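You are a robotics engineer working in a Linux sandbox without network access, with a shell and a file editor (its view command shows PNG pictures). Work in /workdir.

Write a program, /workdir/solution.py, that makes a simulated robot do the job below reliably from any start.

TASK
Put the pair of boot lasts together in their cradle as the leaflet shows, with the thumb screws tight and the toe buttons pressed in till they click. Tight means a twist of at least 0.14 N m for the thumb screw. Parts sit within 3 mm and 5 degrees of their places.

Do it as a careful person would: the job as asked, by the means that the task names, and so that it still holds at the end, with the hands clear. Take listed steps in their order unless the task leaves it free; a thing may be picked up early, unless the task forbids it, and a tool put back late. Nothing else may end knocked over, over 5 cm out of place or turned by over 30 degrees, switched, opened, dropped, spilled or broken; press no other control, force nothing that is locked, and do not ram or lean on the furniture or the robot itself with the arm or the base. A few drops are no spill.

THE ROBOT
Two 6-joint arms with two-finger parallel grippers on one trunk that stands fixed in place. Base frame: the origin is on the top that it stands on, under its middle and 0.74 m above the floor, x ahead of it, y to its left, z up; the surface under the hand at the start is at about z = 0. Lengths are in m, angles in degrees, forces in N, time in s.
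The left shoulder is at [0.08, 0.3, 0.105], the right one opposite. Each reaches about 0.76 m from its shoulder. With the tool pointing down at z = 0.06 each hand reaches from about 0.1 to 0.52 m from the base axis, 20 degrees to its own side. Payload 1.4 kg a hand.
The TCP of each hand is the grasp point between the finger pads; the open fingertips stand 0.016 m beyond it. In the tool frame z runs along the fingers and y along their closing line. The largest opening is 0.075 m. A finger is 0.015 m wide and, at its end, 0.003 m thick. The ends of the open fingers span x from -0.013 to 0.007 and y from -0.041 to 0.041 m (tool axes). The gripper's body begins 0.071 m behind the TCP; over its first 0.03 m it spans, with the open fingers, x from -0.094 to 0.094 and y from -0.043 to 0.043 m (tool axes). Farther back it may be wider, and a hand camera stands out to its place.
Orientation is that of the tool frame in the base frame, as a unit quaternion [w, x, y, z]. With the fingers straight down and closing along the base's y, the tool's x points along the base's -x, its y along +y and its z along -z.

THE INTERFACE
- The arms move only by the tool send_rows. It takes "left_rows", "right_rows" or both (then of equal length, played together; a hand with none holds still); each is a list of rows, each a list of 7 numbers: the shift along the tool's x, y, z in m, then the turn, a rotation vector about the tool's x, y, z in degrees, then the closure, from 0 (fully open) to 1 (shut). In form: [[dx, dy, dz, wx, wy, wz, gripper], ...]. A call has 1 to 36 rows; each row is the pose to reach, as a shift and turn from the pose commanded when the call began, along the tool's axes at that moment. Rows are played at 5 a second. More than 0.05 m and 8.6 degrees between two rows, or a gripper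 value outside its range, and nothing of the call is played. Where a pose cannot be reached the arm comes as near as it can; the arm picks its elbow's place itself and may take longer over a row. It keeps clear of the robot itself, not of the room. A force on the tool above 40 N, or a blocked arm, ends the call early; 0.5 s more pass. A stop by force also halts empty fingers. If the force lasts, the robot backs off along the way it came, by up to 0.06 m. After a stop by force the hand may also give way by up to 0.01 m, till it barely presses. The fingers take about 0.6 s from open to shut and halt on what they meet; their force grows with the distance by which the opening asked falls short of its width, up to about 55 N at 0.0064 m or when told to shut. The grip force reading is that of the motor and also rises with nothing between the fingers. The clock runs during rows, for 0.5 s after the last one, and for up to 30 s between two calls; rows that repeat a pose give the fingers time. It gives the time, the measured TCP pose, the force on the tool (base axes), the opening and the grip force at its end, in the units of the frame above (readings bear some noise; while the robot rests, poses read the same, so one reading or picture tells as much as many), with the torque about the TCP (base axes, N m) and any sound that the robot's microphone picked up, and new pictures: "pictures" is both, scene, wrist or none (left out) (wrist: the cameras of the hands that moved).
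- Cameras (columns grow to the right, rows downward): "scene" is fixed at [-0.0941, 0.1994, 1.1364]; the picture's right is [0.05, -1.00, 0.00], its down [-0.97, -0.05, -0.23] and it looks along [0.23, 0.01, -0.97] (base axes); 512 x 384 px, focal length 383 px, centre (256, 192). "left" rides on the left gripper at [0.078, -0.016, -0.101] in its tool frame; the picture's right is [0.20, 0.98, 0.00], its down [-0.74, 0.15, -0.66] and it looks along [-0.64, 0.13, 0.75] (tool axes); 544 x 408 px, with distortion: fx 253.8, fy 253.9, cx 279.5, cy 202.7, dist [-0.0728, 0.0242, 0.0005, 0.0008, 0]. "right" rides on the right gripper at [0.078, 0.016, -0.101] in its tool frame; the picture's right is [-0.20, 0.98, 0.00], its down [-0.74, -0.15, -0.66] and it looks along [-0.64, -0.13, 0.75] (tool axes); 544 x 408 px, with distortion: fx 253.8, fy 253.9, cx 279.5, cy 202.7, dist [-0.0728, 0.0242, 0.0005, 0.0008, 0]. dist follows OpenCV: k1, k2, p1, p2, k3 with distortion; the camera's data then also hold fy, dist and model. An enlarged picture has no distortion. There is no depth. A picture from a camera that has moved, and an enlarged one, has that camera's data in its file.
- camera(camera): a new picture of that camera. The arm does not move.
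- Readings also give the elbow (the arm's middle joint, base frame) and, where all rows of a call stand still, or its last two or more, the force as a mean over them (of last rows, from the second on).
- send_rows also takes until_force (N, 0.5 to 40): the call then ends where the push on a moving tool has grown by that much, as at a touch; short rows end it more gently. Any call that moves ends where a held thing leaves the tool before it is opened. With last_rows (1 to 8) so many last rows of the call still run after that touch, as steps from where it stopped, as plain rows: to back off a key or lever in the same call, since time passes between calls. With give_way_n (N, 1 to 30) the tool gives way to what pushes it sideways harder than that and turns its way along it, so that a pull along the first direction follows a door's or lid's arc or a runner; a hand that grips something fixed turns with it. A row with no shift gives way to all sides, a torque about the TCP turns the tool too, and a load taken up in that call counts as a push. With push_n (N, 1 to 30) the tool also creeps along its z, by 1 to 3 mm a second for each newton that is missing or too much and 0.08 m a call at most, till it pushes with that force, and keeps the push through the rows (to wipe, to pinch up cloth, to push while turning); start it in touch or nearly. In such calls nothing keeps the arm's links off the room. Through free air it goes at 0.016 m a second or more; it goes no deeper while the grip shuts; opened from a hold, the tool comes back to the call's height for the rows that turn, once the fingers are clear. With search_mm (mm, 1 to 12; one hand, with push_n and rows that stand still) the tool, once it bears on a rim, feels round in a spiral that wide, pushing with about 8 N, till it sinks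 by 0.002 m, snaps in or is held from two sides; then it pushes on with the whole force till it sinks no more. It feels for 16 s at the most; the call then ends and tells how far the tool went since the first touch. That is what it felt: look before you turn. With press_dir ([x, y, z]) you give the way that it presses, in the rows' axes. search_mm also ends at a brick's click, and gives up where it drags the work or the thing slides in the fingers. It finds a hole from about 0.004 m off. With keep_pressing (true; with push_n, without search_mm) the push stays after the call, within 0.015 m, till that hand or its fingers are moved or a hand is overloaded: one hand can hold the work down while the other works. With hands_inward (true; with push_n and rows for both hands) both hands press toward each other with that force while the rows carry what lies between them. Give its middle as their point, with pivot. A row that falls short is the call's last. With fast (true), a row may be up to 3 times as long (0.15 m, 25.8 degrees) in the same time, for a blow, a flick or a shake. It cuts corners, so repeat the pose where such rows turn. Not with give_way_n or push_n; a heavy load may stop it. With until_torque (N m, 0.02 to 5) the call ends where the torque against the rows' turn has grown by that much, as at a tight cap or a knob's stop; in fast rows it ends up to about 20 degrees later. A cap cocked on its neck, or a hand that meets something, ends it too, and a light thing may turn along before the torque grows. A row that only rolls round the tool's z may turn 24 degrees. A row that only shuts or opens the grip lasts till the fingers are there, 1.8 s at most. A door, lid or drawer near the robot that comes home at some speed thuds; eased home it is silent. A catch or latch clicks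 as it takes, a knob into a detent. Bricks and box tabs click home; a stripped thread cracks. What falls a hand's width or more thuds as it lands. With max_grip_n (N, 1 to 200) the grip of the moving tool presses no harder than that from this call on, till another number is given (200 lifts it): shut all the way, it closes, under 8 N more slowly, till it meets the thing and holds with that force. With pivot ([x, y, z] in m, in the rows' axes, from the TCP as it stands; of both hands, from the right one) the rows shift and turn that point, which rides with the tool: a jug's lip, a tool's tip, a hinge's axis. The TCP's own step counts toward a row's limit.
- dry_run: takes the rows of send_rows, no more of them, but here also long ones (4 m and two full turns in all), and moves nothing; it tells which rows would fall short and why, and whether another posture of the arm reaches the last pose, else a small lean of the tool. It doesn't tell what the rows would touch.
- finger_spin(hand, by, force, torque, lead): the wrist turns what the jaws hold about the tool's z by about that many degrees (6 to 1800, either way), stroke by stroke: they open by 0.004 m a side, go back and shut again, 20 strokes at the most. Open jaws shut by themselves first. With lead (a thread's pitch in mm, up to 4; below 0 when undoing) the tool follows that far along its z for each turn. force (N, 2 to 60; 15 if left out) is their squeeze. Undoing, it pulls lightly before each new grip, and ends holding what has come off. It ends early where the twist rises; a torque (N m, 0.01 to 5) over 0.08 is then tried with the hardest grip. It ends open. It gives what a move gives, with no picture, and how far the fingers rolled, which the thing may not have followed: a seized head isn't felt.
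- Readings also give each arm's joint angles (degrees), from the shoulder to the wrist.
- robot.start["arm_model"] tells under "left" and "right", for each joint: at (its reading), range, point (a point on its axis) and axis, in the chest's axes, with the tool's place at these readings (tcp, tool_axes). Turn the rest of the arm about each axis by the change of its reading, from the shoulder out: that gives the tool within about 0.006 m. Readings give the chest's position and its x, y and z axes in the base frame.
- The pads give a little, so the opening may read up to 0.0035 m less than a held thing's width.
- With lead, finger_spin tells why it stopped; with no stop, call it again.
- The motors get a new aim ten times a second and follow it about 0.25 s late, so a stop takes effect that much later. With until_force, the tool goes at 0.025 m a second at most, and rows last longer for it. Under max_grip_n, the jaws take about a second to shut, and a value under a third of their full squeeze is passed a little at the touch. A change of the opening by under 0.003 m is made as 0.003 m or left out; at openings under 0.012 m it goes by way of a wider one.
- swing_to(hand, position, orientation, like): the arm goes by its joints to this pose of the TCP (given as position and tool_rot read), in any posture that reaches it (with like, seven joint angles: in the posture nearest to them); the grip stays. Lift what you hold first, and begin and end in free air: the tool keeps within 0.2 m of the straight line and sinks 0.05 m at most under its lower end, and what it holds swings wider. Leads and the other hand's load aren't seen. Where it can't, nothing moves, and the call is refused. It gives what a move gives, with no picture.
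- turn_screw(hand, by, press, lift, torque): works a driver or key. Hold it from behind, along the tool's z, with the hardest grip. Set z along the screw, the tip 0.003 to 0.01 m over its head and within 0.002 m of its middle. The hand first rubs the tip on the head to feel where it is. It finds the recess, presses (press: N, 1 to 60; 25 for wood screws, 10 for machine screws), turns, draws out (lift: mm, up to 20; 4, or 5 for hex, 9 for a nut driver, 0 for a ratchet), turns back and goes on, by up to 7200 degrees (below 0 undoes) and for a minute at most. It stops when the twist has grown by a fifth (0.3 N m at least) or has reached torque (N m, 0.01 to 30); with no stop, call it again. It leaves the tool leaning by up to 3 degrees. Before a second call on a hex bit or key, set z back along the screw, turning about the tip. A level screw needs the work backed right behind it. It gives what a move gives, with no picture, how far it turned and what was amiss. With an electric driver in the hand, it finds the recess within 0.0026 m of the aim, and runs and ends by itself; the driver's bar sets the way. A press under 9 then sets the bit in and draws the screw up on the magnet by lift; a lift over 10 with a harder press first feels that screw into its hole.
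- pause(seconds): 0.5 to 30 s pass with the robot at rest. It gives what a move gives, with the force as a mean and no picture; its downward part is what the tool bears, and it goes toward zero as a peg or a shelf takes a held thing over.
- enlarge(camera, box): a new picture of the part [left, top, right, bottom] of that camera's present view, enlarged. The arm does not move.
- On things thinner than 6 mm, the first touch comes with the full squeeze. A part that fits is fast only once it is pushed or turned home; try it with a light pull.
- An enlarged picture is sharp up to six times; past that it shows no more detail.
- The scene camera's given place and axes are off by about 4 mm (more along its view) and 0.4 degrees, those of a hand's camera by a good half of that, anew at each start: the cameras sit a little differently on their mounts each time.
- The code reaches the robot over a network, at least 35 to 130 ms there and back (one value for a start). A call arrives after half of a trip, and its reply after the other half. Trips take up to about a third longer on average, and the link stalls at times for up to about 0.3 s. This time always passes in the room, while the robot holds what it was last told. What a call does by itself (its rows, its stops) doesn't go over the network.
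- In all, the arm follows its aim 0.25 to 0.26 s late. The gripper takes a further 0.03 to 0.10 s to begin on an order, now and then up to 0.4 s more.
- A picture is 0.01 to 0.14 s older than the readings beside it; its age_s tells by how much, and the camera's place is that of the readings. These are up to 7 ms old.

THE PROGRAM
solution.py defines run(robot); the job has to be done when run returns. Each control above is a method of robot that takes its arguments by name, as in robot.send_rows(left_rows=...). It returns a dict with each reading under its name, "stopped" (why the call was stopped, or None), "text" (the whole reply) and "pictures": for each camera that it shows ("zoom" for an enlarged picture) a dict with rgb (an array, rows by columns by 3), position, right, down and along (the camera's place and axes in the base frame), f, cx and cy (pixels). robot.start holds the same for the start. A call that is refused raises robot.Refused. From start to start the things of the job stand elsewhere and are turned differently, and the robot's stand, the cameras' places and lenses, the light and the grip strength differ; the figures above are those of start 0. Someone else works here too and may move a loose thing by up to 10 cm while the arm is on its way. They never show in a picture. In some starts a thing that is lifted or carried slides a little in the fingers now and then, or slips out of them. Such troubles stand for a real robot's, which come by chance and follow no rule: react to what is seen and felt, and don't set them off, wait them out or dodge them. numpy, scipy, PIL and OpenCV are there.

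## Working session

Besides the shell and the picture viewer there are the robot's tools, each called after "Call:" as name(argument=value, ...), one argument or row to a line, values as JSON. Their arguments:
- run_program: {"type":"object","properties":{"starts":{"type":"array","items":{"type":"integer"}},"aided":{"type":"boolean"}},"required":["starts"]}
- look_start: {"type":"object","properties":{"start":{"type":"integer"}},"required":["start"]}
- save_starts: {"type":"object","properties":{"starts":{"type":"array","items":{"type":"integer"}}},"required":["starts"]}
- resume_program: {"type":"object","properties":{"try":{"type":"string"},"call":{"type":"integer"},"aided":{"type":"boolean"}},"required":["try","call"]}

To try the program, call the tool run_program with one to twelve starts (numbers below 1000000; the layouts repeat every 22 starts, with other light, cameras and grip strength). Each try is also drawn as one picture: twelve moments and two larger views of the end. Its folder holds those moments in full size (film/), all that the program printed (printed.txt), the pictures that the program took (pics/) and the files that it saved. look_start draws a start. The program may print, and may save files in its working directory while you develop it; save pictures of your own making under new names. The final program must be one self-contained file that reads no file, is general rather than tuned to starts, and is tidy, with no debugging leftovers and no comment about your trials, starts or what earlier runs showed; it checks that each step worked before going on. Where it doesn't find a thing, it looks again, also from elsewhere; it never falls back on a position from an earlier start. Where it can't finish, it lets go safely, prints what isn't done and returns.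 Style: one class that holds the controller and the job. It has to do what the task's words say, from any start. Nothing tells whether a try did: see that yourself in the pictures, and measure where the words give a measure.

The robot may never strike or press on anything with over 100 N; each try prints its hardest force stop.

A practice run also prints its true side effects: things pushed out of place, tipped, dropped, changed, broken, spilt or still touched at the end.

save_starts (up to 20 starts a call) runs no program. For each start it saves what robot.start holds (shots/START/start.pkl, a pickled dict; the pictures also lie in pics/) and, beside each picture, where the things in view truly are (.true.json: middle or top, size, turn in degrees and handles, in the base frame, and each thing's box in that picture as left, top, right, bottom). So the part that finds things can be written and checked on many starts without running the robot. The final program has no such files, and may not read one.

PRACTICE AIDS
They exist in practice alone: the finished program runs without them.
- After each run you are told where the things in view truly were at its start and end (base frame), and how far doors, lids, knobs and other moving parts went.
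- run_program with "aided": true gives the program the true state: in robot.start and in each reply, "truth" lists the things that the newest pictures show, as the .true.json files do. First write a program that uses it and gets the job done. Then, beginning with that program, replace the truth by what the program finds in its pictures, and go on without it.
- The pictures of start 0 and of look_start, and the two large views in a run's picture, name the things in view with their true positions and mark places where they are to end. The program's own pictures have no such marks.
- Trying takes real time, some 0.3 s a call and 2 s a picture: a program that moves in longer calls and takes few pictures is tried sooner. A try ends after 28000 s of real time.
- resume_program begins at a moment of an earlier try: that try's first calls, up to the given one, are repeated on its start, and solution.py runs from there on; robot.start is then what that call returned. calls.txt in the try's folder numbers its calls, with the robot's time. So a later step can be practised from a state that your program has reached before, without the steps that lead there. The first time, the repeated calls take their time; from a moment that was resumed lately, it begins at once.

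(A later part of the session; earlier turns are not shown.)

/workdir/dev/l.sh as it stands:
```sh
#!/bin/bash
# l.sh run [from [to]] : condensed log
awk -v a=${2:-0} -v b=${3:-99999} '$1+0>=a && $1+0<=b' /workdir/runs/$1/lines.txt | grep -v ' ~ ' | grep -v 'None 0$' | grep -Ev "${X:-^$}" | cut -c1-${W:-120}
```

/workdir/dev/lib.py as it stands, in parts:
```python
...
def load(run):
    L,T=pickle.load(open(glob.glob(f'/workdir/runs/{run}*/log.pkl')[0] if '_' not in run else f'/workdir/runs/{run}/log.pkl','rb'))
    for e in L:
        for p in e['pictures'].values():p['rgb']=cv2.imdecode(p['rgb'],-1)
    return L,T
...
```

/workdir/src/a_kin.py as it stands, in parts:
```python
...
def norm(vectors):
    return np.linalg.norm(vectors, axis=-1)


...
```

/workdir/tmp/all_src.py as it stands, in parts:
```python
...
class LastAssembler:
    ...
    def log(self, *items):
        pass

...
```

```bash
cd /workdir/dev; X='aim|stage' W=170 ./l.sh 025_start6 | head -130
```

```text
8 fore ((l 0.77) (l 0.76))
9 left button [0.26 0.46 0.01] 0.64 4
12 heel ((r 0.82) (l 0.53))
12 instep ((r 0.93) (l 0.63))
16 right button [0.15 0.74 0.01] 0.64 2
17 left screw [0.30 0.75 0.01] 0.83 1
21 instep ((r 0.42))
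26 right screw [0.08 0.09 0.01] 0.8 1
30 fore ((r 0.78) (l 0.5) (l 0.47))
30 instep ((l 0.85) (r 0.51))
34 heel ((l 0.85) (r 0.59) (r 0.45) (l 0.44) (l 0.42))
35 left thimble [0.37 0.01 0.04] 0.76 1
36 barred left [-109.0 9.9 96.1 70.8 42.2 84.4] 1 row 36: joint 4 at its end (1 is at the shoulder); short by 0.033 m an
44 barred left [-54.7 -24.9 128.5 82.3 120.5 -44.1] 3 row 34: joint 6 at its end (1 is at the shoulder); short by 0.001 m an
97 move left button (left 7.4 False 24 0)
109 closed left button 0.0125 [0.0010 0.0005 0.0003 -0.0051 -0.0008 0.0005]
112 in hand [0.87 -0.00 -0.23 -0.05 -0.43 0.03]
125 move left fore (left 0.4 True 42 0)
134 closed left fore 0.0254 [-0.0009 -0.0010 -0.0004 0.0022 0.0010 -0.0003]
136 in hand [-0.97 -0.22 0.19 0.50 0.10 -0.31]
152 seated? left fore [0.37 -0.34 0.13 0.49 -0.12 -0.05]
152 snap left fore t 223
152 DONE left fore
152 move right fore (left 0.3 True 42 0)
160 closed right fore 0.0254 [0.0009 -0.0008 -0.0001 -0.0018 -0.0026 -0.0019]
162 in hand [0.02 -0.53 0.49 -0.35 0.23 -0.00]
165 slipped right fore [0.25 0.45 0.06]
168 fore ((r 0.46))
169 right thimble [0.42 0.75 0.04] 0.63 1
172 fore ((r 0.23) (r 0.23) (l 0.21))
176 barred left [7.9 -18.8 115.4 73.8 128.3 -41.6] 9 row 28: joint 6 at its end (1 is at the shoulder); short by 0.003 m an
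215 barred right [-34.4 20.7 79.5 76.1 66.5 76.3] 2 row 35: joint 4 at its end (1 is at the shoulder); short by 0.005 m an
216 barred right [-72.9 -7.2 102.3 80.7 87.7 39.7] 1 row 26: joint 6 at its end (1 is at the shoulder); short by 0.003 m an
217 barred right [-80.6 -9.3 100.2 79.1 87.1 29.7] 1 row 21: joint 6 at its end (1 is at the shoulder); short by 0.002 m an
218 barred right [-69.6 -3.3 91.2 79.9 88.2 44.3] 1 row 14: joint 6 at its end (1 is at the shoulder); short by 0.006 m an
219 barred right [-76.1 -10.5 94.4 80.2 86.4 39.3] 1 row 23: joint 4, 6 at its end (1 is at the shoulder); short by 0.003 m
220 barred right [-66.9 -4.0 99.2 78.6 87.8 43.4] 20 row 17: joint 6 at its end (1 is at the shoulder); short by 0.005 m an
258 fore ((r 0.24))
282 fore ((r 0.46))
285 fore ((r 0.46) (r 0.2))
328 fore ((r 0.22))
331 fore ((r 0.22))
334 fore ((r 0.2))
337 fore ((r 0.2))
353 barred left [81.3 7.9 98.5 43.9 66.3 92.5] 1 row 36: the arm would meet the robot's body; short by 0.005 m and 294.
400 snap right fore t 614
400 FAILED right fore
402 move left heel (left 0.4 True 75 0)
411 closed left heel 0.0587 [-0.0004 0.0006 0.0007 0.0019 0.0034 0.0014]
413 in hand [-1.5 -0.1 1.9 0.1 0.8 -0.2]
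435 seated? left heel [0.16 0.53 -0.55 0.23 -0.32 -0.41]
435 snap left heel t 667
435 DONE left heel
435 move left instep (left 0.8 True 72 0)
444 closed left instep 0.0561 [0.0010 -0.0004 0.0001 -0.0016 -0.0032 0.0023]
446 in hand [1.2 -0.5 1.5 -0.2 -0.0 0.5]
466 seated? left instep [1.46 0.17 1.15 0.05 -0.27 0.21]
466 snap left instep t 711
466 DONE left instep
466 move left screw (left 7.9 False 14 0)
478 closed left screw 0.0043 [-0.0003 -0.0012 -0.0007 -0.0053 0.0040 -0.0048]
480 slipped left screw [0.30 0.75 0.06]
484 left screw [0.32 0.75 0.01] 0.68 1
484 move left screw (left 8.1 False 14 0)
496 closed left screw 0.004 [0.0019 0.0009 -0.0001 0.0019 -0.0028 0.0009]
499 in hand [1.3 -0.7 0.1 -2.2 -7.0 0.0]
510 move left screw (left 1.4 True 34 0)
521 closed left screw 0.0205 [-0.0002 -0.0001 -0.0002 0.0018 0.0024 -0.0002]
524 in hand [-0.35 0.03 -0.34 -0.06 0.18 -0.01]
525 barred left [16.6 0.5 116.1 60.1 150.3 -56.7] 1 row 27: joint 4 at its end (1 is at the shoulder); short by 0.007 m an
526 barred left [10.0 0.7 116.2 59.4 145.5 -61.7] 1 row 26: joint 4 at its end (1 is at the shoulder); short by 0.013 m an
527 barred left [-8.3 0.0 117.5 59.7 144.6 -77.5] 10 row 27: joint 4 at its end (1 is at the shoulder); short by 0.018 m an
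547 seated? left screw [0.2 0.2 4.1 -0.1 -0.0 0.2]
547 over left screw left 0.89
551 fore ((r 0.47))
554 fore ((r 0.47))
559 spin 680 5 None [367.3 323.6 124.2]
560 spin 540 4 None [367.6 322.3 121.0]
561 spin 304 4 the twist at the wrist rose to the torque asked for [369.5 320.5 122.1]
562 spin 177 4 the twist at the wrist rose to the torque asked for [369.6 320.2 122.1]
565 fore ((r 0.44))
566 proud left screw [0.38 -0.64 -0.33]
566 snap left screw t 1094
566 DONE left screw
566 move left thimble (left 0.3 True 33 0)
578 closed left thimble 0.0195 [-0.0010 0.0003 -0.0005 0.0009 0.0031 0.0039]
581 in hand [-0.43 0.35 0.75 -1.17 0.33 0.22]
603 seated? left thimble [0.08 -0.05 -0.02 0.13 1.36 -0.07]
603 snap left thimble t 1138
603 DONE left thimble
603 move left button (left 4.5 True 24 0)
613 closed left button 0.0125 [0.0000 0.0009 -0.0000 0.0015 0.0016 -0.0035]
616 in hand [-1.48 0.10 -0.44 -0.03 -0.07 -0.20]
617 barred left [-36.5 -33.9 151.2 55.6 51.1 67.6] 1 row 33: the arm would meet the robot's body; short by 0.019 m and 275.
618 barred left [-38.6 -33.4 145.6 57.6 47.4 78.1] 14 row 23: joint 6 at its end (1 is at the shoulder); short by 0.011 m an
618 snap left button t 1155
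618 FAILED left button
624 snap right fore t 1166
624 FAILED right fore
624 snap left button t 1166
624 FAILED left button
```

```bash
cd /workdir/dev; export OMP_NUM_THREADS=1 OPENBLAS_NUM_THREADS=1; cat > e.py <<'E'
import pickle,collections,numpy as np
from scipy.spatial.transform import Rotation as R
for run in ['025_start0','025_start6']:
    L,T=pickle.load(open(f'/workdir/runs/{run}/log.pkl','rb'))
    n=0
    for i,e in enumerate(L):
        if 'left_joint angles' in e:last=e
        if e['call']=='dry_run' and 'short' in e['text']:
            n+=1
            if n%3==0:print(i,np.delete(last[e['text'].split()[0]+'_joint angles'],2),e['text'][:400].replace('\n',' | '))
        if e['call']=='send_rows':
            rows=np.array(e['kw'].get('left_rows') or e['kw'].get('right_rows'))
            j=np.linalg.norm(np.diff(rows[:,3:6],axis=0),axis=1)
            if len(j) and j.max()>30:print('WRAP',i,j.max(),e['stopped'])
E
python3 e.py | head -50; grep -n "def to_twist" -A12 ../src/a_kin.py; sed -n 1,75p ../src/a_kin.py | grep -n -i "lowest\|highest"
```

```text
36 [-137.2  -21.   112.8   65.7   63.3   85.8] left hand would fall short: row 17 (row 17: joint 6 at its end (1 is at the shoulder); short by 0.043 m and 331.0 degrees; another posture of the arm reaches the last pose)
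191 [113.4 -23.  134.2  69.2  81.1 -75.6] left hand would fall short: row 35 (row 35: joint 6 at its end (1 is at the shoulder); short by 0.009 m and 225.0 degrees; another posture of the arm reaches the last pose)
1162 [-50.7  19.8 107.8  58.7  60.1  85.1] left hand would fall short: row 36 (row 36: joint 6 at its end (1 is at the shoulder); short by 0.004 m and 145.0 degrees; another posture of the arm reaches the last pose)
1188 [-55.2   1.5 121.2  57.1 104.9 -99. ] left hand would fall short: row 36 (row 36: joint 6 at its end (1 is at the shoulder); short by 0.005 m and 149.0 degrees; another posture of the arm reaches the last pose)
1203 [ -57.1    2.3  120.5   57.   105.3 -100.3] left hand would fall short: row 29, 30, 31, 32, 33, 34, 35, 36 (row 29: joint 6 at its end (1 is at the shoulder); short by 0.001 m and 140.0 degrees; another posture of the arm reaches the last pose)
1481 [-134.4   -6.   124.    79.9   73.1   50.7] right hand would fall short: row 32 (row 32: joint 4 at its end (1 is at the shoulder); short by 0.017 m and 260.0 degrees; another posture of the arm reaches the last pose)
1484 [-134.4   -6.   124.    79.9   73.1   50.7] right hand would fall short: row 27 (row 27: joint 4, 6 at its end (1 is at the shoulder); short by 0.006 m and 257.0 degrees; another posture of the arm reaches the last pose)
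1488 [-140.1  -16.9  121.3   84.3   66.2   42.4] right hand would fall short: row 31 (row 31: joint 6 at its end (1 is at the shoulder); short by 0.01 m and 262.0 degrees; another posture of the arm reaches the last pose)
1521 [-39.3   3.3  77.7  80.7  74.3  90.8] left hand would fall short: row 35, 36 (row 35: joint 4 at its end (1 is at the shoulder); short by 0.005 m and 333.0 degrees; another posture of the arm reaches the last pose)
1650 [-124.4   10.1  100.2   82.8   42.1   70. ] right hand would fall short: row 25 (row 25: joint 6 at its end (1 is at the shoulder); short by 0.018 m and 309.0 degrees; another posture of the arm reaches the last pose)
176 [-18.1 -25.2 126.   50.8 122.7 108.8] left hand would fall short: row 28, 29, 30, 31, 32, 33, 34, 35, 36 (row 28: joint 6 at its end (1 is at the shoulder); short by 0.003 m and 178.0 degrees; another posture of the arm reaches the last pose)
217 [ -28.5    1.5   89.9   76.3   91.4 -102.2] right hand would fall short: row 21 (row 21: joint 6 at its end (1 is at the shoulder); short by 0.002 m and 203.0 degrees; another posture of the arm reaches the last pose)
220 [ -28.5    1.5   89.9   76.3   91.4 -102.2] right hand would fall short: row 17, 18, 19, 20, 21, 22, 23, 24, 25, 26, 27, 28, 29, 30, 31, 32, 33, 34, 35, 36 (row 17: joint 6 at its end (1 is at the shoulder); short by 0.005 m and 187.0 degrees; another posture of the arm reaches the last pose)
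526 [-69.4   7.  109.5  54.1 102.2  49.7] left hand would fall short: row 26 (row 26: joint 4 at its end (1 is at the shoulder); short by 0.013 m and 307.0 degrees; another posture of the arm reaches the last pose)
618 [ 64.4 -23.8 145.5  15.5  72.1 -18.8] left hand would fall short: row 23, 24, 25, 26, 27, 28, 29, 30, 31, 32, 33, 34, 35, 36 (row 23: joint 6 at its end (1 is at the shoulder); short by 0.011 m and 157.0 degrees; another posture of the arm reaches the last pose)
70:def to_twist(frame):
71-    return np.concatenate([frame[..., :3, 3], rotation_vector(frame)], -1)
72-
73-
74-def twist_map(frame):
75-    """The matrix that takes a small twist given in a frame to the twist in that frame's parent."""
76-    out = np.kron(np.eye(2), frame[:3, :3])
77-    out[:3, 3:] = np.cross(frame[:3, 3], frame[:3, :3].T).T
78-    return out
79-
80-
81-def blend(start, end, shares):
82-    """Poses on the straight way from one pose to another."""
```

```bash
cd /workdir/dev; X='aim|stage|closed|in hand' W=150 ./l.sh 025_start5 | head -70; echo; X='aim|stage|closed|in hand|joint . at' W=150 ./l.sh 025_start2 | head -120
```

```text
8 heel ((l 0.41))
9 left button [0.28 0.26 0.01] 0.6 3
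13 fore ((r 0.82) (l 0.54) (l 0.53) (r 0.49))
15 left thimble [0.25 0.30 0.04] 0.71 1
18 instep ((l 0.42))
19 right button [0.47 0.65 0.01] 0.63 1
20 left screw [0.52 0.60 0.01] 0.75 1
23 fore ((l 0.75))
23 instep ((l 0.4))
23 instep ((l 0.4))
25 right thimble [0.45 0.02 0.04] 0.71 1
28 instep ((r 0.2))
31 heel ((r 0.85) (l 0.45) (r 0.42))
31 instep ((r 0.2))
31 instep ((l 0.21))
34 heel ((l 0.8) (r 0.5))
34 instep ((l 0.84) (r 0.54) (r 0.51) (l 0.41))
34 instep ((r 0.88) (l 0.24) (l 0.21))
35 right screw [0.24 0.18 0.01] 0.45 1
54 right screw [0.24 0.18 0.01] 0.62 3
54 move right screw (left 5.8 False 34 0)
79 move left thimble (left 2.1 False 33 0)
104 move left button (left 8.3 False 24 0)
129 move left fore (left 0.4 True 42 0)
130 barred left [111.7 -22.2 121.9 70.6 90.7 -42.3] 7 row 30: joint 6 at its end (1 is at the shoulder); short by 0.005 m an
130 move left fore (left 0.8 True 42 0)
131 barred left [91.8 -23.8 123.4 71.2 74.5 -60.7] 19 row 18: joint 6 at its end (1 is at the shoulder); short by 0.004 m an
131 move left fore (left 1.2 True 42 0)
131 move left fore (left 1.5 True 42 0)
132 barred left [100.5 -18.6 120.1 71.0 83.4 -53.0] 7 row 30: joint 6 at its end (1 is at the shoulder); short by 0.005 m an
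132 move left fore (left 2.1 True 42 0)
133 barred left [121.1 -22.5 124.4 68.6 95.7 -33.9] 17 row 20: joint 6 at its end (1 is at the shoulder); short by 0.005 m an
133 move left fore (left 2.1 True 42 0)
134 barred left [87.9 -16.0 116.4 74.4 73.6 -63.3] 21 row 16: joint 6 at its end (1 is at the shoulder); short by 0.006 m an
134 move left fore (left 3.4 True 42 0)
134 move left fore (left 4.6 True 42 0)
135 barred left [78.5 -11.5 116.4 77.2 65.3 -74.7] 21 row 16: joint 6 at its end (1 is at the shoulder); short by 0.006 m an
135 move left fore (left 0.4 True 42 0)
136 barred left [106.4 -22.6 120.6 69.7 88.5 -42.8] 17 row 20: joint 6 at its end (1 is at the shoulder); short by 0.008 m an
136 move left fore (left 0.8 True 42 0)
137 barred left [94.6 -23.7 115.2 70.7 74.5 -52.4] 12 row 25: joint 4, 6 at its end (1 is at the shoulder); short by 0.004 m
137 move left fore (left 1.2 True 42 0)
138 barred left [117.7 -14.2 126.7 71.2 98.3 -33.5] 1 row 27: the arm would meet the robot's body; short by 0.004 m and 330.
138 move left fore (left 1.5 True 42 0)
139 barred left [102.9 -24.1 120.9 68.0 85.8 -55.7] 14 row 23: joint 6 at its end (1 is at the shoulder); short by 0.005 m an
139 move left fore (left 2.1 True 42 0)
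140 barred left [118.1 -24.6 127.3 67.1 96.3 -32.8] 11 row 26: joint 6 at its end (1 is at the shoulder); short by 0.002 m an
140 move left fore (left 2.1 True 42 0)
141 barred left [85.4 -19.6 117.8 77.5 70.1 -66.2] 14 row 23: joint 6 at its end (1 is at the shoulder); short by 0.003 m an
141 move left fore (left 3.4 True 42 0)
141 move left fore (left 4.6 True 42 0)
142 barred left [78.8 -12.0 113.6 78.5 67.4 -83.5] 21 row 16: joint 6 at its end (1 is at the shoulder); short by 0.005 m an
142 move left fore (left 0.4 True 42 0)
143 barred left [107.3 -18.3 125.0 69.7 89.7 -42.1] 7 row 30: joint 6 at its end (1 is at the shoulder); short by 0.004 m an
143 move left fore (left 0.8 True 42 0)
144 barred left [91.7 -18.4 115.5 68.1 82.0 -66.8] 21 row 16: joint 6 at its end (1 is at the shoulder); short by 0.005 m an
144 move left fore (left 1.2 True 42 0)
144 move left fore (left 1.5 True 42 0)
145 barred left [101.5 -20.2 121.3 71.0 83.0 -51.7] 7 row 30: joint 6 at its end (1 is at the shoulder); short by 0.005 m an
145 move left fore (left 2.1 True 42 0)
146 barred left [115.0 -26.2 122.0 67.0 97.5 -40.3] 10 row 27: joint 6 at its end (1 is at the shoulder); short by 0.007 m an
146 move left fore (left 2.1 True 42 0)
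147 barred left [87.8 -20.7 111.8 76.0 69.9 -63.9] 9 row 28: joint 4, 6 at its end (1 is at the shoulder); short by 0.005 m
147 move left fore (left 3.4 True 42 0)
147 move left fore (left 4.6 True 42 0)
148 barred left [76.8 -13.5 116.9 79.2 61.9 -80.1] 6 row 31: joint 6 at its end (1 is at the shoulder); short by 0.007 m an
148 snap left fore t 201
148 FAILED left fore
148 move right fore (left 1.8 True 42 0)
149 barred left [-119.0 -34.8 142.6 67.2 69.0 93.6] 4 row 33: joint 6 at its end (1 is at the shoulder); short by 0.004 m an

9 left thimble [0.29 0.13 0.04] 0.88 1
12 heel ((r 0.81) (l 0.68) (r 0.46))
12 instep ((r 0.91) (l 0.62))
15 instep ((l 0.67) (r 0.61))
16 left screw [0.12 -0.15 0.01] 0.48 2
17 left button [0.25 -0.20 0.01] 0.64 1
21 fore ((r 0.81) (r 0.8) (l 0.45))
21 instep ((l 0.85) (r 0.6))
22 right button [0.34 0.55 0.01] 0.68 1
25 fore ((l 0.82) (r 0.43))
25 heel ((l 0.84) (r 0.5))
26 left screw [0.05 0.16 0.01] 0.64 2
27 right thimble [0.16 0.07 0.04] 0.65 1
35 right screw [0.12 -0.14 0.01] 0.6 1
35 move left thimble (left 2 False 33 0)
61 move left fore (left 3.3 True 42 0)
89 seated? left fore [-0.11 0.19 0.28 0.40 -0.23 0.28]
89 snap left fore t 129
89 DONE left fore
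89 move right fore (left 6.7 True 42 0)
117 seated? right fore [0.51 0.11 -0.00 -0.15 0.12 0.20]
117 snap right fore t 162
117 DONE right fore
117 move left heel (left 0.8 True 75 0)
160 seated? left heel [-0.16 0.68 -0.36 0.14 -0.08 -0.19]
160 snap left heel t 213
160 DONE left heel
160 move right heel (left 0.4 True 75 0)
247 fore ((r 0.74) (l 0.26))
399 barred right [-11.1 -15.9 68.0 68.6 86.7 25.9] 1 row 24: joint 4, 6 at its end (1 is at the shoulder); short by 0.009 m
406 barred right [-1.9 -17.6 66.0 71.6 83.2 39.7] 1 row 23: joint 4, 6 at its end (1 is at the shoulder); short by 0.005 m
409 barred right [-16.9 -22.1 75.0 75.0 80.6 25.4] 1 row 22: joint 4, 6 at its end (1 is at the shoulder); short by 0.009 m
481 barred right [67.0 37.8 57.7 40.0 100.3 -74.0] 1 row 33: the arm can't take that pose from this posture; short by 0.009
482 barred right [62.2 33.4 60.9 43.4 99.9 -73.7] 1 row 22: the arm can't take that pose from this posture; short by 0.01 
483 barred right [61.4 34.8 61.1 48.5 92.2 -73.7] 1 row 22: the arm can't take that pose from this posture; short by 0.013
484 barred right [66.5 34.9 58.0 49.4 95.7 -69.9] 1 row 16: the arm can't take that pose from this posture; short by 0.018
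500 snap right heel t 662
500 FAILED right heel
500 move left instep (right 2.1 True 72 0)
535 seated? left instep [0.61 0.16 0.50 0.19 1.05 0.21]
535 snap left instep t 711
535 DONE left instep
535 move left screw (right 2.9 True 34 0)
543 move left screw (right 4.1 True 34 0)
548 resync refused
551 move left screw (left 3.6 True 34 0)
562 move left screw (left 4.2 True 34 0)
572 move left screw (left 5.2 True 34 0)
584 move left screw (right 4.6 True 34 0)
594 move left screw (right 5.4 True 34 0)
595 move left screw (right 5.7 True 34 0)
600 resync refused
601 move left screw (right 2.7 True 34 0)
610 move left screw (left 3.3 True 34 0)
618 resync refused
619 move left screw (left 4 True 34 0)
627 resync refused
630 move left screw (right 3.9 True 34 0)
635 resync refused
636 move left screw (right 4.6 True 34 0)
643 move left screw (right 5.4 True 34 0)
644 move left screw (right 5.4 True 34 0)
653 move left screw (left 5.2 True 34 0)
663 move left screw (left 3.2 True 34 0)
675 move left screw (right 2.7 True 34 0)
682 move left screw (right 4 True 34 0)
687 resync refused
690 move left screw (left 3.9 True 34 0)
700 move left screw (left 5.2 True 34 0)
710 move left screw (left 4.1 False 34 0)
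710 move left screw (left 4.3 False 34 0)
711 barred left [98.3 -30.3 138.3 67.6 82.9 -53.6] 4 row 33: the arm would meet the robot's body; short by 0.004 m and 2.0 
711 move left screw (left 4.4 False 34 0)
711 snap left screw t 1007
711 FAILED left screw
711 move left thimble (left 0.4 True 33 0)
744 seated? left thimble [0.10 -0.24 -0.12 0.15 1.10 0.04]
744 snap left thimble t 1082
744 DONE left thimble
746 move left button (right 3.6 True 24 0)
784 lean [4.3 -2.1 -1.7 -2.0 -1.7 -0.9 -1.4 -1.1 -1.2 -1.8 -2.9 -0.7 -2.0]
786 seated? left button [0.01 -0.11 -0.27 0.05 -0.37 0.04]
786 over left button right 0.414
797 pushed 14 (left_position: [0.3669, 0.2986, 0.4155] left_tool_rot: [0.507, -0.01, 0.862, -0.017] left_wrist_force: [0.2, -0.2, 0.6] left_mean force
799 pushed 22 (left_position: [0.3669, 0.2986, 0.4156] left_tool_rot: [0.507, -0.01, 0.862, -0.017] left_wrist_force: [0.0, -0.5, 0.4] left_mean force
801 pushed 30 (left_position: [0.367, 0.2986, 0.4155] left_tool_rot: [0.507, -0.01, 0.862, -0.017] left_wrist_force: [0.3, 0.4, -0.6] left_mean force:
805 lean [8.2 3.7 2.4 2.5 1.4 2.1 2.2 1.8 0.1 -1.0 4.0 0.8 1.9]
807 seated? left button [-0.09 0.42 0.13 -0.32 -0.17 -0.01]
807 over left button right 0.403
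818 pushed 14 (left_position: [0.3669, 0.2986, 0.4156] left_tool_rot: [0.507, -0.01, 0.862, -0.017] left_wrist_force: [0.0, -0.2, 0.2] left_mean force
820 pushed 22 (left_position: [0.3669, 0.2986, 0.4156] left_tool_rot: [0.507, -0.01, 0.862, -0.017] left_wrist_force: [-0.7, 0.6, 0.3] left_mean force
822 pushed 30 (left_position: [0.3669, 0.2986, 0.4156] left_tool_rot: [0.507, -0.01, 0.862, -0.017] left_wrist_force: [-1.4, -0.5, 0.1] left_mean forc
826 lean [8.4 4.9 -0.1 2.8 1.3 1.3 -0.2 2.2 1.8 3.3 4.5 5.0 3.4]
828 seated? left button [-0.04 -0.76 -0.12 0.46 0.06 0.04]
828 over left button right 0.421
839 pushed 14 (left_position: [0.3669, 0.2986, 0.4156] left_tool_rot: [0.507, -0.01, 0.862, -0.017] left_wrist_force: [-1.0, 0.4, -0.1] left_mean forc
841 pushed 22 (left_position: [0.3669, 0.2986, 0.4156] left_tool_rot: [0.507, -0.01, 0.862, -0.017] left_wrist_force: [0.0, 0.0, 0.2] left_mean force:
843 pushed 30 (left_position: [0.3669, 0.2986, 0.4156] left_tool_rot: [0.507, -0.01, 0.862, -0.017] left_wrist_force: [-0.1, 0.1, 0.5] left_mean force
847 lean [8.0 4.6 3.5 1.7 -0.4 1.6 2.5 1.7 2.1 3.4 4.4 3.2 2.4]
849 seated? left button [0.01 -0.77 -0.17 0.48 0.05 0.03]
849 over left button right 0.422
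859 pushed 14 (left_position: [0.3669, 0.2986, 0.4156] left_tool_rot: [0.507, -0.01, 0.862, -0.017] left_wrist_force: [-1.0, -0.3, -0.5] left_mean for
861 pushed 22 (left_position: [0.3669, 0.2986, 0.4156] left_tool_rot: [0.507, -0.01, 0.862, -0.017] left_wrist_force: [-0.3, -0.4, 0.2] left_mean forc
863 pushed 30 (left_position: [0.3669, 0.2986, 0.4156] left_tool_rot: [0.507, -0.01, 0.862, -0.017] left_wrist_force: [0.2, 0.3, -0.7] left_mean force
867 lean [7.9 5.0 2.0 1.2 1.5 1.2 2.6 1.7 2.5 1.7 4.7 5.0 2.8]
869 seated? left button [0.10 -0.63 -0.14 0.49 0.02 0.02]
869 over left button right 0.42
880 pushed 14 (left_position: [0.3669, 0.2986, 0.4156] left_tool_rot: [0.507, -0.01, 0.862, -0.017] left_wrist_force: [0.5, -0.4, -0.1] left_mean forc
882 pushed 22 (left_position: [0.3669, 0.2986, 0.4156] left_tool_rot: [0.507, -0.01, 0.862, -0.017] left_wrist_force: [-0.1, -0.8, 0.2] left_mean forc
884 pushed 30 (left_position: [0.3669, 0.2986, 0.4156] left_tool_rot: [0.507, -0.01, 0.862, -0.017] left_wrist_force: [-0.6, -0.1, 0.0] left_mean forc
888 lean [7.9 4.7 1.2 0.2 1.1 0.5 2.9 1.9 2.2 3.0 4.7 -1.3 2.5]
890 seated? left button [0.07 -0.63 -0.14 0.43 0.07 0.02]
890 over left button right 0.422
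901 pushed 14 (left_position: [0.3669, 0.2986, 0.4157] left_tool_rot: [0.507, -0.01, 0.862, -0.017] left_wrist_force: [0.4, -0.2, -0.7] left_mean forc
903 pushed 22 (left_position: [0.3669, 0.2986, 0.4157] left_tool_rot: [0.507, -0.01, 0.862, -0.017] left_wrist_force: [-0.3, 0.9, 1.0] left_mean force
905 pushed 30 (left_position: [0.3669, 0.2986, 0.4157] left_tool_rot: [0.507, -0.01, 0.862, -0.017] left_wrist_force: [0.2, 0.1, 0.7] left_mean force:
909 lean [8.0 4.5 3.6 1.4 1.4 0.6 2.6 1.9 1.5 2.3 5.2 2.1 1.5]
911 seated? left button [0.07 -0.54 -0.11 0.18 -0.00 0.01]
911 over left button right 0.421
922 pushed 14 (left_position: [0.3669, 0.2986, 0.4157] left_tool_rot: [0.507, -0.01, 0.862, -0.017] left_wrist_force: [1.1, 0.2, 0.1] left_mean force:
```

```bash
cd /workdir/dev; export OMP_NUM_THREADS=1 OPENBLAS_NUM_THREADS=1; cat > c.py <<'E'
import pickle,sys,numpy as np
np.set_printoptions(precision=1,suppress=True,linewidth=170)
L,T=pickle.load(open(f'/workdir/runs/{sys.argv[1]}/log.pkl','rb'))
lines=open(f'/workdir/runs/{sys.argv[1]}/lines.txt').read().split('\n')
a,b=int(sys.argv[2]),int(sys.argv[3]);base=int(sys.argv[4]) if len(sys.argv)>4 else 0
for i in range(a,b+1):
    e=L[i-base];kw=e['kw'];s=''
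    if e['call'] in('send_rows','swing_to','finger_spin'):
        h=kw.get('hand') or ('left' if 'left_rows' in kw else 'right');rows=kw.get(h+'_rows',[[0]*7])
        s='%s n%d d%s q%s p%s F%s o%.1f %s %s'%(h[0],len(rows),np.array(rows[-1][:3])*1000,np.delete(e[h+'_joint angles'],2),np.array(e[h+'_position'])*1000,np.round(e[h+'_wrist_force']).astype(int),e[h+'_opening']*1000,(e['stopped'] or '')[:70],' '.join(l.partition('can: ')[2][:90] for l in e['text'].split('\n') if 'out of reach' in l)+e.get('heard',''))
    elif e['call']=='dry_run':s=e['text'][:130].replace('\n',' ')
    if e['call'] not in('camera','enlarge'):print(i,e['call'][:5],s)
    for l in lines:
        if l.startswith('%d '%i) and ' ~ ' not in l and not l.endswith('None 0'):print('   >',l[:140])
E
grep -n "would meet" ../runs/025_start5/printed.txt | head -3 | cut -c1-200; grep -n "would meet\|force" ../runs/025_start2/printed.txt | head -5 | cut -c1-200; python3 c.py 025_start5 340 372
```

```text
3:STOP 411  None ["left hand out of reach, approached as far as the arm can: row 3 (row 3: the arm would meet the robot's body; short by 0.009 m and 0.0 degrees)"]
4:STOP 415  None ["left hand out of reach, approached as far as the arm can: row 2 (row 2: the arm would meet the robot's body; short by 0.009 m and 1.0 degrees)"]
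5:STOP 419  None ["left hand out of reach, approached as far as the arm can: row 1 (row 1: the arm would meet the robot's body; short by 0.003 m and 0.0 degrees)"]
1:STOP 541  None ["right hand out of reach, approached as far as the arm can: row 5 (row 5: the arm would meet the robot's body; short by 0.003 m and 0.0 degrees)"]
2:STOP 548  None ["right hand out of reach, approached as far as the arm can: row 5 (row 5: the arm would meet the robot's body; short by 0.006 m and 0.0 degrees)"]
3:STOP 560  None ["left hand out of reach, approached as far as the arm can: row 2 (row 2: the arm would meet the robot's body; short by 0.006 m and 0.0 degrees)"]
4:STOP 570  None ["left hand out of reach, approached as far as the arm can: row 3 (row 3: the arm would meet the robot's body; short by 0.008 m and 0.0 degrees)"]
5:STOP 580  None ["left hand out of reach, approached as far as the arm can: row 2 (row 2: the arm would meet the robot's body; short by 0.007 m and 1.0 degrees)"]
340 send_ l n3 d[0. 0. 0.] q[35.3 34.9 77.  44.3 91.7  8. ] p[449.3  23.1  48.1] F[0 1 0] o19.8  
   > 340 closed right thimble 0.0198 [0.0001 -0.0003 -0.0017 -0.0033 -0.0015 -0.0014]
341 send_ l n6 d[-19.8   0.3 -44.1] q[35.1 34.3 68.4 53.9 91.6  7.8] p[448.8  24.9  90.1] F[1 0 0] o19.8  
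   > 343 in hand [0.2 -0.1 -1.8 0.3 -0.4 -0.1]
344 dry_r every row is in reach
345 send_ l n15 d[ 172.9  289.4 -173.7] q[-15.9   3.6  90.1  64.2  89.6   1.7] p[382.4 389.4 173.3] F[1 1 1] o19.8  
   > 347 aim right thimble True 12.7
348 send_ l n5 d[ 6.  -4.5 19.9] q[-15.4   2.3  96.1  58.8  89.5   2. ] p[383.1 385.7 153.5] F[0 0 0] o19.8  
349 send_ l n3 d[0.4 4.5 3.1] q[-15.9   2.5  96.4  58.6  89.4   1.5] p[382.2 388.7 151.7] F[-1 -1  0] o19.8  
350 send_ l n2 d[-1.2 -3.  -3.6] q[-15.5   2.4  95.9  58.9  89.6   2.1] p[383.6 386.5 154.4] F[-1  0  0] o19.8  
   > 352 aim right thimble True 2
353 send_ l n2 d[2.2 1.4 2.6] q[-15.6   2.4  96.5  58.7  89.5   1.6] p[382.1 387.2 151.5] F[1 0 0] o19.8  
354 send_ l n2 d[-3.1 -0.4 -1.3] q[-15.6   2.4  96.4  58.7  89.5   1.6] p[382.4 387.3 151.8] F[-1  0  0] o19.8  
355 send_ l n2 d[-0.5  0.  -0.1] q[-15.6   2.4  96.2  58.7  89.5   1.6] p[383.1 387.2 152.8] F[-1  0 -1] o19.8  
   > 357 aim right thimble True 2.4
358 send_ l n2 d[ 3.4 -0.1 -0. ] q[-15.6   2.5  96.1  58.7  89.5   1.5] p[383.5 387.1 152.7] F[ 1  1 -1] o19.8  
359 send_ l n2 d[ 0.1 -0.5  1.4] q[-15.6   2.4  96.6  58.5  89.5   1.9] p[382.5 387.1 151. ] F[1 0 0] o19.8  
360 send_ l n2 d[-2.1  0.2 -1.8] q[-15.8   2.4  95.9  58.9  89.4   1.6] p[382.8 387.8 154. ] F[ 2 -1  1] o19.8  
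361 send_ l n5 d[ 4.9 -0.6 11.3] q[-15.5   2.4  98.9  56.1  89.5   2. ] p[383.4 386.7 140.8] F[1 0 0] o19.8  
   > 361 stage (0 0 28) [-0.3 0.4 26.6 0.1 0.1 -134.8]
362 send_ l n4 d[3.2 1.5 7.7] q[-15.7   2.3 101.   54.1  89.4   1.5] p[382.9 387.8 132.4] F[0 0 0] o19.8  
   > 362 stage (0 0 19) [0.1 0.0 17.8 0.1 -0.0 -135.2]
363 send_ l n5 d[ 3.8 -0.1  9.3] q[-15.6   2.2 103.3  51.8  89.5   1.9] p[383.  386.9 122.7] F[2 0 0] o19.8  
   > 363 stage (0 0 10) [0.2 0.3 8.2 -0.0 0.1 -134.9]
364 send_ l n2 d[ 0.5 -0.6  0.7] q[-15.6   2.2 103.3  51.9  89.4   1.9] p[382.9 387.  122.6] F[ 0  0 -1] o19.8  
365 send_ l n3 d[0. 0. 0.] q[-15.6   2.4 103.   52.   89.4   1.9] p[383.2 386.8 122.8] F[ 0 -1  0] o32.5  
366 send_ l n6 d[ -1.7   0.9 -47.9] q[-15.7  -0.9  96.8  61.2  89.4   1.9] p[367.5 383.2 165.1] F[1 0 0] o32.5  
   > 368 seated? right thimble [-0.17 0.35 -0.15 -0.56 1.15 0.01]
   > 368 snap right thimble t 933
   > 368 DONE right thimble
   > 368 move right button (left 9.2 False 24 0)
369 send_ l n3 d[0. 0. 0.] q[-15.9  -1.   96.8  61.2  89.2   1.9] p[367.6 383.6 165.6] F[-1  0  0] o23.6  
370 dry_r every row is in reach
371 send_ l n13 d[-111.7  214.7  154.3] q[-39.3  53.5  39.7  69.  100.6  40.2] p[462.8 633.1  66.9] F[-1  0 -1] o23.6  
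```

```bash
cd /workdir/dev; export OMP_NUM_THREADS=1 OPENBLAS_NUM_THREADS=1; python3 c.py 025_start5 400 424 | cut -c1-210; python3 c.py 025_start2 535 600 | cut -c1-210
```

```text
401 send_ l n5 d[ 0.3  1.3 20.6] q[-51.3  20.6 113.9   1.9  75.7 -13.5] p[373.7 641.6  21.8] F[-1  0  0] o24.5  
402 send_ l n3 d[ 4.7  2.2 -0.7] q[-51.4  20.7 114.2   1.4  76.2 -13.2] p[371.9 643.7  20.6] F[0 0 1] o24.5  
403 send_ l n3 d[0. 0. 0.] q[-51.5  20.6 114.3   1.1  76.2 -13.3] p[371.7 644.   20.4] F[0 0 1] o12.7  
   > 403 closed right button 0.0127 [-0.0006 0.0006 -0.0002 0.0050 -0.0004 0.0001]
404 send_ l n6 d[-37.9  -2.2 -34.7] q[-51.2  16.5 108.6  11.2  76.3 -13.2] p[373.4 642.4  64.5] F[ 0  1 -1] o12.7  
   > 406 in hand [0.02 -0.21 0.04 0.05 -0.36 0.00]
407 dry_r every row is in reach
408 send_ l n24 d[ 182.7 -111.7 -224.5] q[-94.8 -23.  147.9  72.2  49.8  66.6] p[190.5 395.1  95. ] F[0 0 0] o12.7  
   > 410 aim right button True 16.2
411 send_ l n6 d[-22.2  -0.7  20.1] q[-95.4 -21.8 149.6  69.9  50.   66.2] p[189.3 394.5  85.3] F[1 0 1] o12.7  row 3 (row 3: the arm would meet the robot's body; short by 0.009 m and 0.0 degrees)
412 swing l n1 d[0 0 0] q[-95.4 -21.5 149.6  69.9  50.   65.9] p[189.3 394.5  85. ] F[1 0 1] o12.7  
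   > 414 aim right button True 10.6
415 send_ l n5 d[-12.8   1.   15.5] q[-95.3 -21.5 149.6  69.7  50.   66. ] p[189.3 394.6  84.8] F[0 0 1] o12.7  row 2 (row 2: the arm would meet the robot's body; short by 0.009 m and 1.0 degrees)
416 swing l n1 d[0 0 0] q[-95.3 -21.5 149.6  69.7  50.   66. ] p[189.3 394.6  84.8] F[ 0 -1  0] o12.7  
   > 418 aim right button True 10.6
419 send_ l n5 d[-12.6   1.   15.1] q[-95.3 -21.5 149.6  69.7  50.   66. ] p[189.3 394.6  84.8] F[-1  0  1] o12.7  row 1 (row 1: the arm would meet the robot's body; short by 0.003 m and 0.0 degrees)
420 swing l n1 d[0 0 0] q[-95.3 -21.5 149.6  69.7  50.   66. ] p[189.3 394.6  84.8] F[0 0 0] o12.7  
421 send_ l n10 d[-22.7   0.6  25.4] q[-95.3 -21.5 149.7  69.7  50.   66. ] p[189.3 394.5  84.8] F[0 0 0] o12.7  row 2 (row 2: the arm would meet the robot's body; short by 0.006 m and 0.0 degrees)
422 swing l n1 d[0 0 0] q[-95.3 -21.5 149.7  69.7  50.   66. ] p[189.3 394.5  84.7] F[0 0 0] o12.7  
   > 422 stage (0 0 -1.5) [0.4 0.7 30.4 1.7 -1.6 165.5]
423 send_ l n5 d[-12.5   0.5  14.8] q[-95.3 -21.5 149.7  69.7  50.   66. ] p[189.3 394.5  84.7] F[0 0 0] o12.7  row 1 (row 1: the arm would meet the robot's body; short by 0.004 m and 0.0 degrees)
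424 swing l n1 d[0 0 0] q[-95.3 -21.5 149.7  69.7  50.   66. ] p[189.3 394.5  84.7] F[ 0  0 -1] o12.7  
   > 535 seated? left instep [0.61 0.16 0.50 0.19 1.05 0.21]
   > 535 snap left instep t 711
   > 535 DONE left instep
   > 535 move left screw (right 2.9 True 34 0)
536 send_ r n3 d[0. 0. 0.] q[ 63.9  46.1  36.2  77.8 117.7  59.4] p[321.3 134.4 148.6] F[ 0 -1 -1] o33.5  
537 dry_r every row is in reach
538 send_ r n10 d[ 277.2   27.8 -109.3] q[90.5 24.8 85.9 45.7 96.4 64.5] p[ 35.2 161.2  83.7] F[1 2 0] o33.5  
541 send_ r n6 d[ 3.6 -3.1 31.6] q[90.9 27.2 87.4 41.8 97.  65.1] p[ 33.2 168.6  61.1] F[ 0 -1  0] o33.5  row 5 (row 5: the arm would meet the robot's body; short by 0.003 m and 0.0 degrees)
542 swing r n1 d[0 0 0] q[90.9 27.2 87.3 42.2 97.  65.1] p[ 33.3 167.8  62. ] F[ 1 -2  0] o33.5  
543 send_ r n6 d[ -1.5   2.1 -48.7] q[91.6 22.2 84.5 50.1 97.4 66. ] p[ 29.  150.8 105.5] F[ 0  0 -1] o33.5  
   > 543 move left screw (right 4.1 True 34 0)
544 dry_r every row is in reach
545 send_ r n5 d[19.4 10.9 33.5] q[101.3  35.1  70.   61.2 118.5  69.9] p[ 11.1 165.6  78.8] F[ 1 -2 -1] o33.5  
548 send_ r n6 d[-3.1 -3.3 32.7] q[ 99.7  36.6  72.2  56.6 118.6  68.4] p[ 23.2 174.1  59.1] F[ 0  0 -1] o33.5  row 5 (row 5: the arm would meet the robot's body; short by 0.006 m and 0.0 degrees)
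   > 548 resync refused
549 send_ r n6 d[ -0.8   3.5 -49.9] q[102.7  35.2  66.6  65.8 119.1  71.5] p[  1.7 160.4  92. ] F[ 0  0 -2] o33.5  
550 dry_r every row is in reach
551 send_ r n18 d[-307.8 -459.8 -238.3] q[21.5 -9.3 56.8 68.3 93.1 -1.2] p[ 356.2 -194.   431.4] F[0 0 0] o33.5  
   > 551 move left screw (left 3.6 True 34 0)
552 dry_r every row is in reach
553 send_ l n16 d[ 463.9 -133.6 -112.3] q[ 79.4 -14.9 131.2  79.7  90.1 105.7] p[ 45.  151.   70.9] F[ 0  0 -1] o0.0  
554 send_ l n3 d[0. 0. 0.] q[ 79.2 -14.9 131.4  79.5  90.  105.6] p[ 45.2 151.4  70.4] F[ 0 -1  0] o34.0  
557 send_ l n6 d[-0.3 -4.9 26.7] q[ 77.1 -13.  136.8  72.6  88.7 104.3] p[ 46.4 152.8  43.4] F[0 0 1] o34.0  
560 send_ l n5 d[-2.6  0.9 18.6] q[ 77.  -13.1 137.6  71.8  88.8 104.3] p[ 46.4 154.1  39.9] F[0 0 0] o34.0  row 2 (row 2: the arm would meet the robot's body; short by 0.006 m and 0.0 degrees)
561 swing l n1 d[0 0 0] q[ 76.6 -13.  137.5  71.9  88.8 103.9] p[ 47.7 154.   40.5] F[ 0  1 -1] o34.0  
562 send_ l n6 d[  0.9   0.6 -48. ] q[ 74.9 -18.  129.8  79.6  87.6 101.9] p[ 50.9 142.3  85.4] F[0 0 0] o34.0  
   > 562 move left screw (left 4.2 True 34 0)
563 dry_r every row is in reach
564 send_ l n4 d[ 6.4  4.8 20.9] q[ 83.8 -26.9 137.3  73.3  91.8 110.2] p[ 40.3 145.8  69.7] F[ 0 -1  0] o34.0  
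567 send_ l n7 d[-3.7  4.7 24.5] q[ 86.  -10.6 134.4  75.4  94.  112.9] p[ 41.4 153.6  43.1] F[0 2 0] o34.0  
570 send_ l n5 d[-3.1 -0.2 20.3] q[ 85.2 -11.  136.4  73.2  94.3 111.8] p[ 43.5 155.9  35.4] F[0 0 0] o34.0  row 3 (row 3: the arm would meet the robot's body; short by 0.008 m and 0.0 degrees)
571 swing l n1 d[0 0 0] q[ 85.  -10.9 136.4  72.9  94.2 111.5] p[ 44.2 155.3  35.3] F[-1 -1  0] o34.0  
572 send_ l n7 d[  1.8  -0.3 -47.8] q[ 83.5 -26.1 134.7  74.7  91.7 109.7] p[ 41.5 140.4  78.8] F[-1  0  0] o34.0  
   > 572 move left screw (left 5.2 True 34 0)
573 dry_r every row is in reach
574 send_ l n29 d[-9.9 23.4 16.9] q[111.2 -17.6 133.8  68.1  91.1 -38.9] p[ 40.1 163.4  65.7] F[1 0 0] o34.0  
577 send_ l n5 d[ 1.9 -2.  24.4] q[110.6 -16.9 139.4  61.9  90.6 -38.5] p[ 41.9 168.4  39.9] F[0 0 0] o34.0  
580 send_ l n5 d[ 1.4  3.8 18.2] q[110.5 -16.8 139.6  61.6  90.6 -38.5] p[ 41.8 168.8  38.9] F[0 0 1] o34.0  row 2 (row 2: the arm would meet the robot's body; short by 0.007 m and 1.0 degrees)
581 swing l n1 d[0 0 0] q[110.8 -16.9 139.5  61.9  90.6 -38.3] p[ 41.5 169.5  39.3] F[ 0 -1  0] o34.0  
582 send_ l n6 d[ -1.7  -3.5 -47.8] q[112.  -18.7 130.1  73.1  90.6 -37.2] p[ 36.9 167.5  85.1] F[0 0 0] o34.0  
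583 dry_r every row is in reach
584 send_ l n23 d[ 372.9   44.8 -305.4] q[-1.1 -9.7 59.  70.2 87.7  1.9] p[369.6 297.9 414.3] F[0 1 1] o34.0  
   > 584 move left screw (right 4.6 True 34 0)
585 dry_r every row is in reach
586 send_ r n18 d[389.2 451.8 -28.8] q[ 94.3  17.4 100.2  32.  104.5  68.3] p[ 28.  152.9  76.7] F[0 0 1] o33.5  
589 send_ r n5 d[-2.1  5.8 22.4] q[ 94.1  21.2  99.4  28.8 105.1  67.4] p[ 30.4 166.2  58.6] F[0 0 0] o33.5  
592 send_ r n5 d[-2.7 -5.8 21.9] q[ 94.1  21.2  99.4  28.8 105.1  67.4] p[ 30.3 166.2  58.6] F[0 0 0] o33.5  row 1 (row 1: the arm would meet the robot's body; short by 0.004 m and 1.0 degrees)
593 swing r n1 d[0 0 0] q[ 94.1  21.2  99.3  28.5 104.9  67.5] p[ 30.  168.2  60. ] F[0 0 0] o33.5  
594 send_ r n6 d[ -2.    4.9 -47.9] q[ 95.9  11.5 104.9  27.4 105.7  69.3] p[ 19.1 149.2 101.6] F[0 1 0] o33.5  
   > 594 move left screw (right 5.4 True 34 0)
595 dry_r right hand would fall short: row 36 (row 36: joint 6 at its end (1 is at the shoulder); short by 0.004 m and 126.0 degrees; anothe
   > 595 barred right [103.5 36.8 72.4 67.1 102.2 -104.2] 1 row 36: joint 6 at its end (1 is at the shoulder); short by 0.004 m an
   > 595 move left screw (right 5.7 True 34 0)
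596 dry_r every row is in reach
597 send_ r n6 d[-17.1  -8.4  32.2] q[87.  28.6 80.2 50.8 89.1 61.5] p[ 43.3 163.3  83. ] F[ 0 -1 -1] o33.5  
600 send_ r n6 d[ 8.2  1.2 29.7] q[87.3 30.5 81.  48.7 89.2 61.7] p[ 40.6 166.9  65.8] F[0 1 0] o33.5  row 4 (row 4: the arm would meet the robot's body; short by 0.008 m and 0.0 degrees)
   > 600 resync refused
```

```bash
cd /workdir; cat src/a_kin.py | sed -n 1,177p
```

```text
"""Assemble a pair of boot lasts in their cradle.

The hand cameras find the parts by fitting edge models to the pictures. The same fits feed a Kalman filter that
learns how the arms truly stand, so that every grasp and every fit is aimed by sight. Lengths are in metres and
joint angles in degrees, except in the tables of shapes, which are in millimetres. Poses are 4 x 4 matrices.
"""
import re
from types import SimpleNamespace as Record

import cv2
import numpy as np
from scipy.spatial import cKDTree
from scipy.spatial.transform import Rotation

MM = 1e-3
DEGREE = np.pi / 180

# ---------------------------------------------------------------------------------------------------- geometry

X, Y, Z = range(3)


def pose(rotation=np.eye(3), position=(0, 0, 0)):
    position = np.asarray(position, float)
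    out = np.zeros(np.broadcast_shapes(rotation.shape[:-2], position.shape[:-1]) + (4, 4))
    out[..., :3, :3], out[..., :3, 3], out[..., 3, 3] = rotation, position, 1
    return out


def shift(x, y, z):
    return pose(position=np.stack(np.broadcast_arrays(x, y, z), -1))


def turn(axis, degrees):
    angle = np.radians(np.asarray(degrees, float))
    i, j = (axis + 1) % 3, (axis + 2) % 3
    out = np.zeros(angle.shape + (4, 4))
    out[..., axis, axis] = out[..., 3, 3] = 1
    out[..., i, i] = out[..., j, j] = np.cos(angle)
    out[..., j, i], out[..., i, j] = np.sin(angle), -np.sin(angle)
    return out


def inverse(frame):
    back = np.swapaxes(frame[..., :3, :3], -1, -2)
    return pose(back, -(back @ frame[..., :3, 3:])[..., 0])


def apply(frame, points):
    """Points (n x 3) carried by one pose, or by each of a stack of poses."""
    return points @ np.swapaxes(frame[..., :3, :3], -1, -2) + frame[..., None, :3, 3]


def norm(vectors):
    return np.linalg.norm(vectors, axis=-1)


def unit(vectors):
    return vectors / (norm(vectors)[..., None] + 1e-15)


def rotation_vector(frame):
    return Rotation.from_matrix(frame[..., :3, :3]).as_rotvec()


def from_twist(twist):
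    return pose(Rotation.from_rotvec(twist[..., 3:]).as_matrix(), twist[..., :3])


def to_twist(frame):
    return np.concatenate([frame[..., :3, 3], rotation_vector(frame)], -1)


def twist_map(frame):
    """The matrix that takes a small twist given in a frame to the twist in that frame's parent."""
    out = np.kron(np.eye(2), frame[:3, :3])
    out[:3, 3:] = np.cross(frame[:3, 3], frame[:3, :3].T).T
    return out


def blend(start, end, shares):
    """Poses on the straight way from one pose to another."""
    return start @ from_twist(np.multiply.outer(shares, to_twist(inverse(start) @ end)))


def level(frame, height):
    """The upright pose at that height with the same place and heading."""
    return shift(*frame[:2, 3], height) @ turn(Z, np.degrees(np.arctan2(frame[1, 0], frame[0, 0])))


def spread(lengths, angles):
    """Covariance of a twist from its standard deviations in millimetres and degrees."""
    return np.diag(np.r_[np.broadcast_to(lengths, 3) * MM, np.broadcast_to(angles, 3) * DEGREE] ** 2)


def grid(*axes):
    return np.stack(np.meshgrid(*axes, indexing='ij'), -1).reshape(-1, len(axes))


def thin(points, cell):
    """One point for each cube of the given size."""
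    keys = np.round(points / cell).astype(np.int64) @ [1 << 40, 1 << 20, 1]
    return points[np.unique(keys, return_index=True)[1]]


# -------------------------------------------------------------------------------------------------- the robot

SIDES = {'left': 1, 'right': -1}
LOWEST = np.array([-148., -88, 2, -88, 2, -118])
HIGHEST = np.array([173., 118, 175, 88, 178, 118])
DOWN = np.diag([-1., 1, -1, 1])
WRIST_TO_TCP = np.array([0.044, 0, 0.1663])
FULL_OPENING = 0.075


def shoulder(side):
    return np.array([0.06, 0.3 * side, 0.105])


def links(side, q, foot=np.eye(4)):
    """Frames of the six links, each at its joint, and of the tool; q may be a stack of postures."""
    q = np.asarray(q, float)
    steps = (shift(*shoulder(side)) @ turn(Z, -side * q[..., 0]), shift(0.02, 0, 0) @ turn(Y, q[..., 1]),
             shift(0, 0, 0.264) @ turn(Y, q[..., 2] - 90), shift(0.245, 0, 0.06) @ turn(Y, q[..., 3] - 90),
             shift(0, 0, -0.074) @ turn(X, side * (q[..., 4] - 90)), turn(Z, side * q[..., 5]),
             DOWN @ shift(*WRIST_TO_TCP))
    frames = [foot @ steps[0]]
    for step in steps[1:]:
        frames.append(frames[-1] @ step)
    return frames


def tool_pose(side, q, foot=np.eye(4)):
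    return links(side, q, foot)[-1]


def joint_lines(side, frames):
    """A point on each joint's axis, and that axis."""
    axes = [sign * frame[..., :3, axis] for frame, axis, sign in zip(frames, (Z, Y, Y, Y, X, Z),
                                                                   (-side, 1, 1, 1, side, side))]
    return np.stack([frame[..., :3, 3] for frame in frames[:6]], -2), np.stack(axes, -2)


def weight_torques(side, q):
    """Rough torque of the arm's own weight about each joint, in N m."""
    frames = links(side, q)
    points, axes = joint_lines(side, frames)
    masses = np.array([0, 1.3, 1.0, 0.45, 0.4, 0.6])
    ends = np.concatenate([points[..., 1:, :], apply(frames[5], np.array([[0, 0, -0.14]]))], -2)
    beyond = np.triu(np.ones((6, 6))) * masses
    levers = beyond @ ((points + ends) / 2) - beyond.sum(1)[:, None] * points
    return np.sum(axes * np.cross(levers, [0, 0, -9.81]), -1)


def posture(side, tool):
    """Joint angles, elbow up, for a tool pose or a stack of them; NaN where the arm is too short."""
    wrist = tool[..., :3, 3] - tool[..., :3, :3] @ WRIST_TO_TCP - shoulder(side)
    yaw = np.degrees(np.arctan2(wrist[..., 1], wrist[..., 0]))
    local = turn(Z, -yaw) @ tool @ DOWN
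    roll = np.degrees(np.arcsin(np.clip(-local[..., 1, 2], -1, 1)))
    pitch = np.arctan2(local[..., 0, 2], local[..., 2, 2])
    spin = np.degrees(np.arctan2(local[..., 1, 0], local[..., 1, 1]))
    out = np.hypot(wrist[..., 0], wrist[..., 1]) - 0.02 + 0.074 * np.sin(pitch)
    up = wrist[..., 2] + 0.074 * np.cos(pitch)
    upper, lower, span = 0.264, np.hypot(0.245, 0.06), np.hypot(out, up)
    with np.errstate(invalid='ignore'):
        lean = np.arctan2(out, up) - np.arccos((upper ** 2 + span ** 2 - lower ** 2) / (2 * upper * span))
        bend = np.pi + np.arctan2(0.06, 0.245) - np.arccos((upper ** 2 + lower ** 2 - span ** 2) / (2 * upper * lower))
    return np.stack([-side * yaw, lean / DEGREE, bend / DEGREE, (pitch - lean - bend) / DEGREE + 180,
                     90 + side * roll, side * spin], -1)


def camera_mount(side):
    along = unit(np.array([-0.6433, 0.1333 * side, 0.7539]))
    right = np.array([0.2028 * side, 0.9792, 0])
    right = unit(right - along * (right @ along))
    return pose(np.c_[right, np.cross(along, right), along], [0.078, -0.0163 * side, -0.1005])
```

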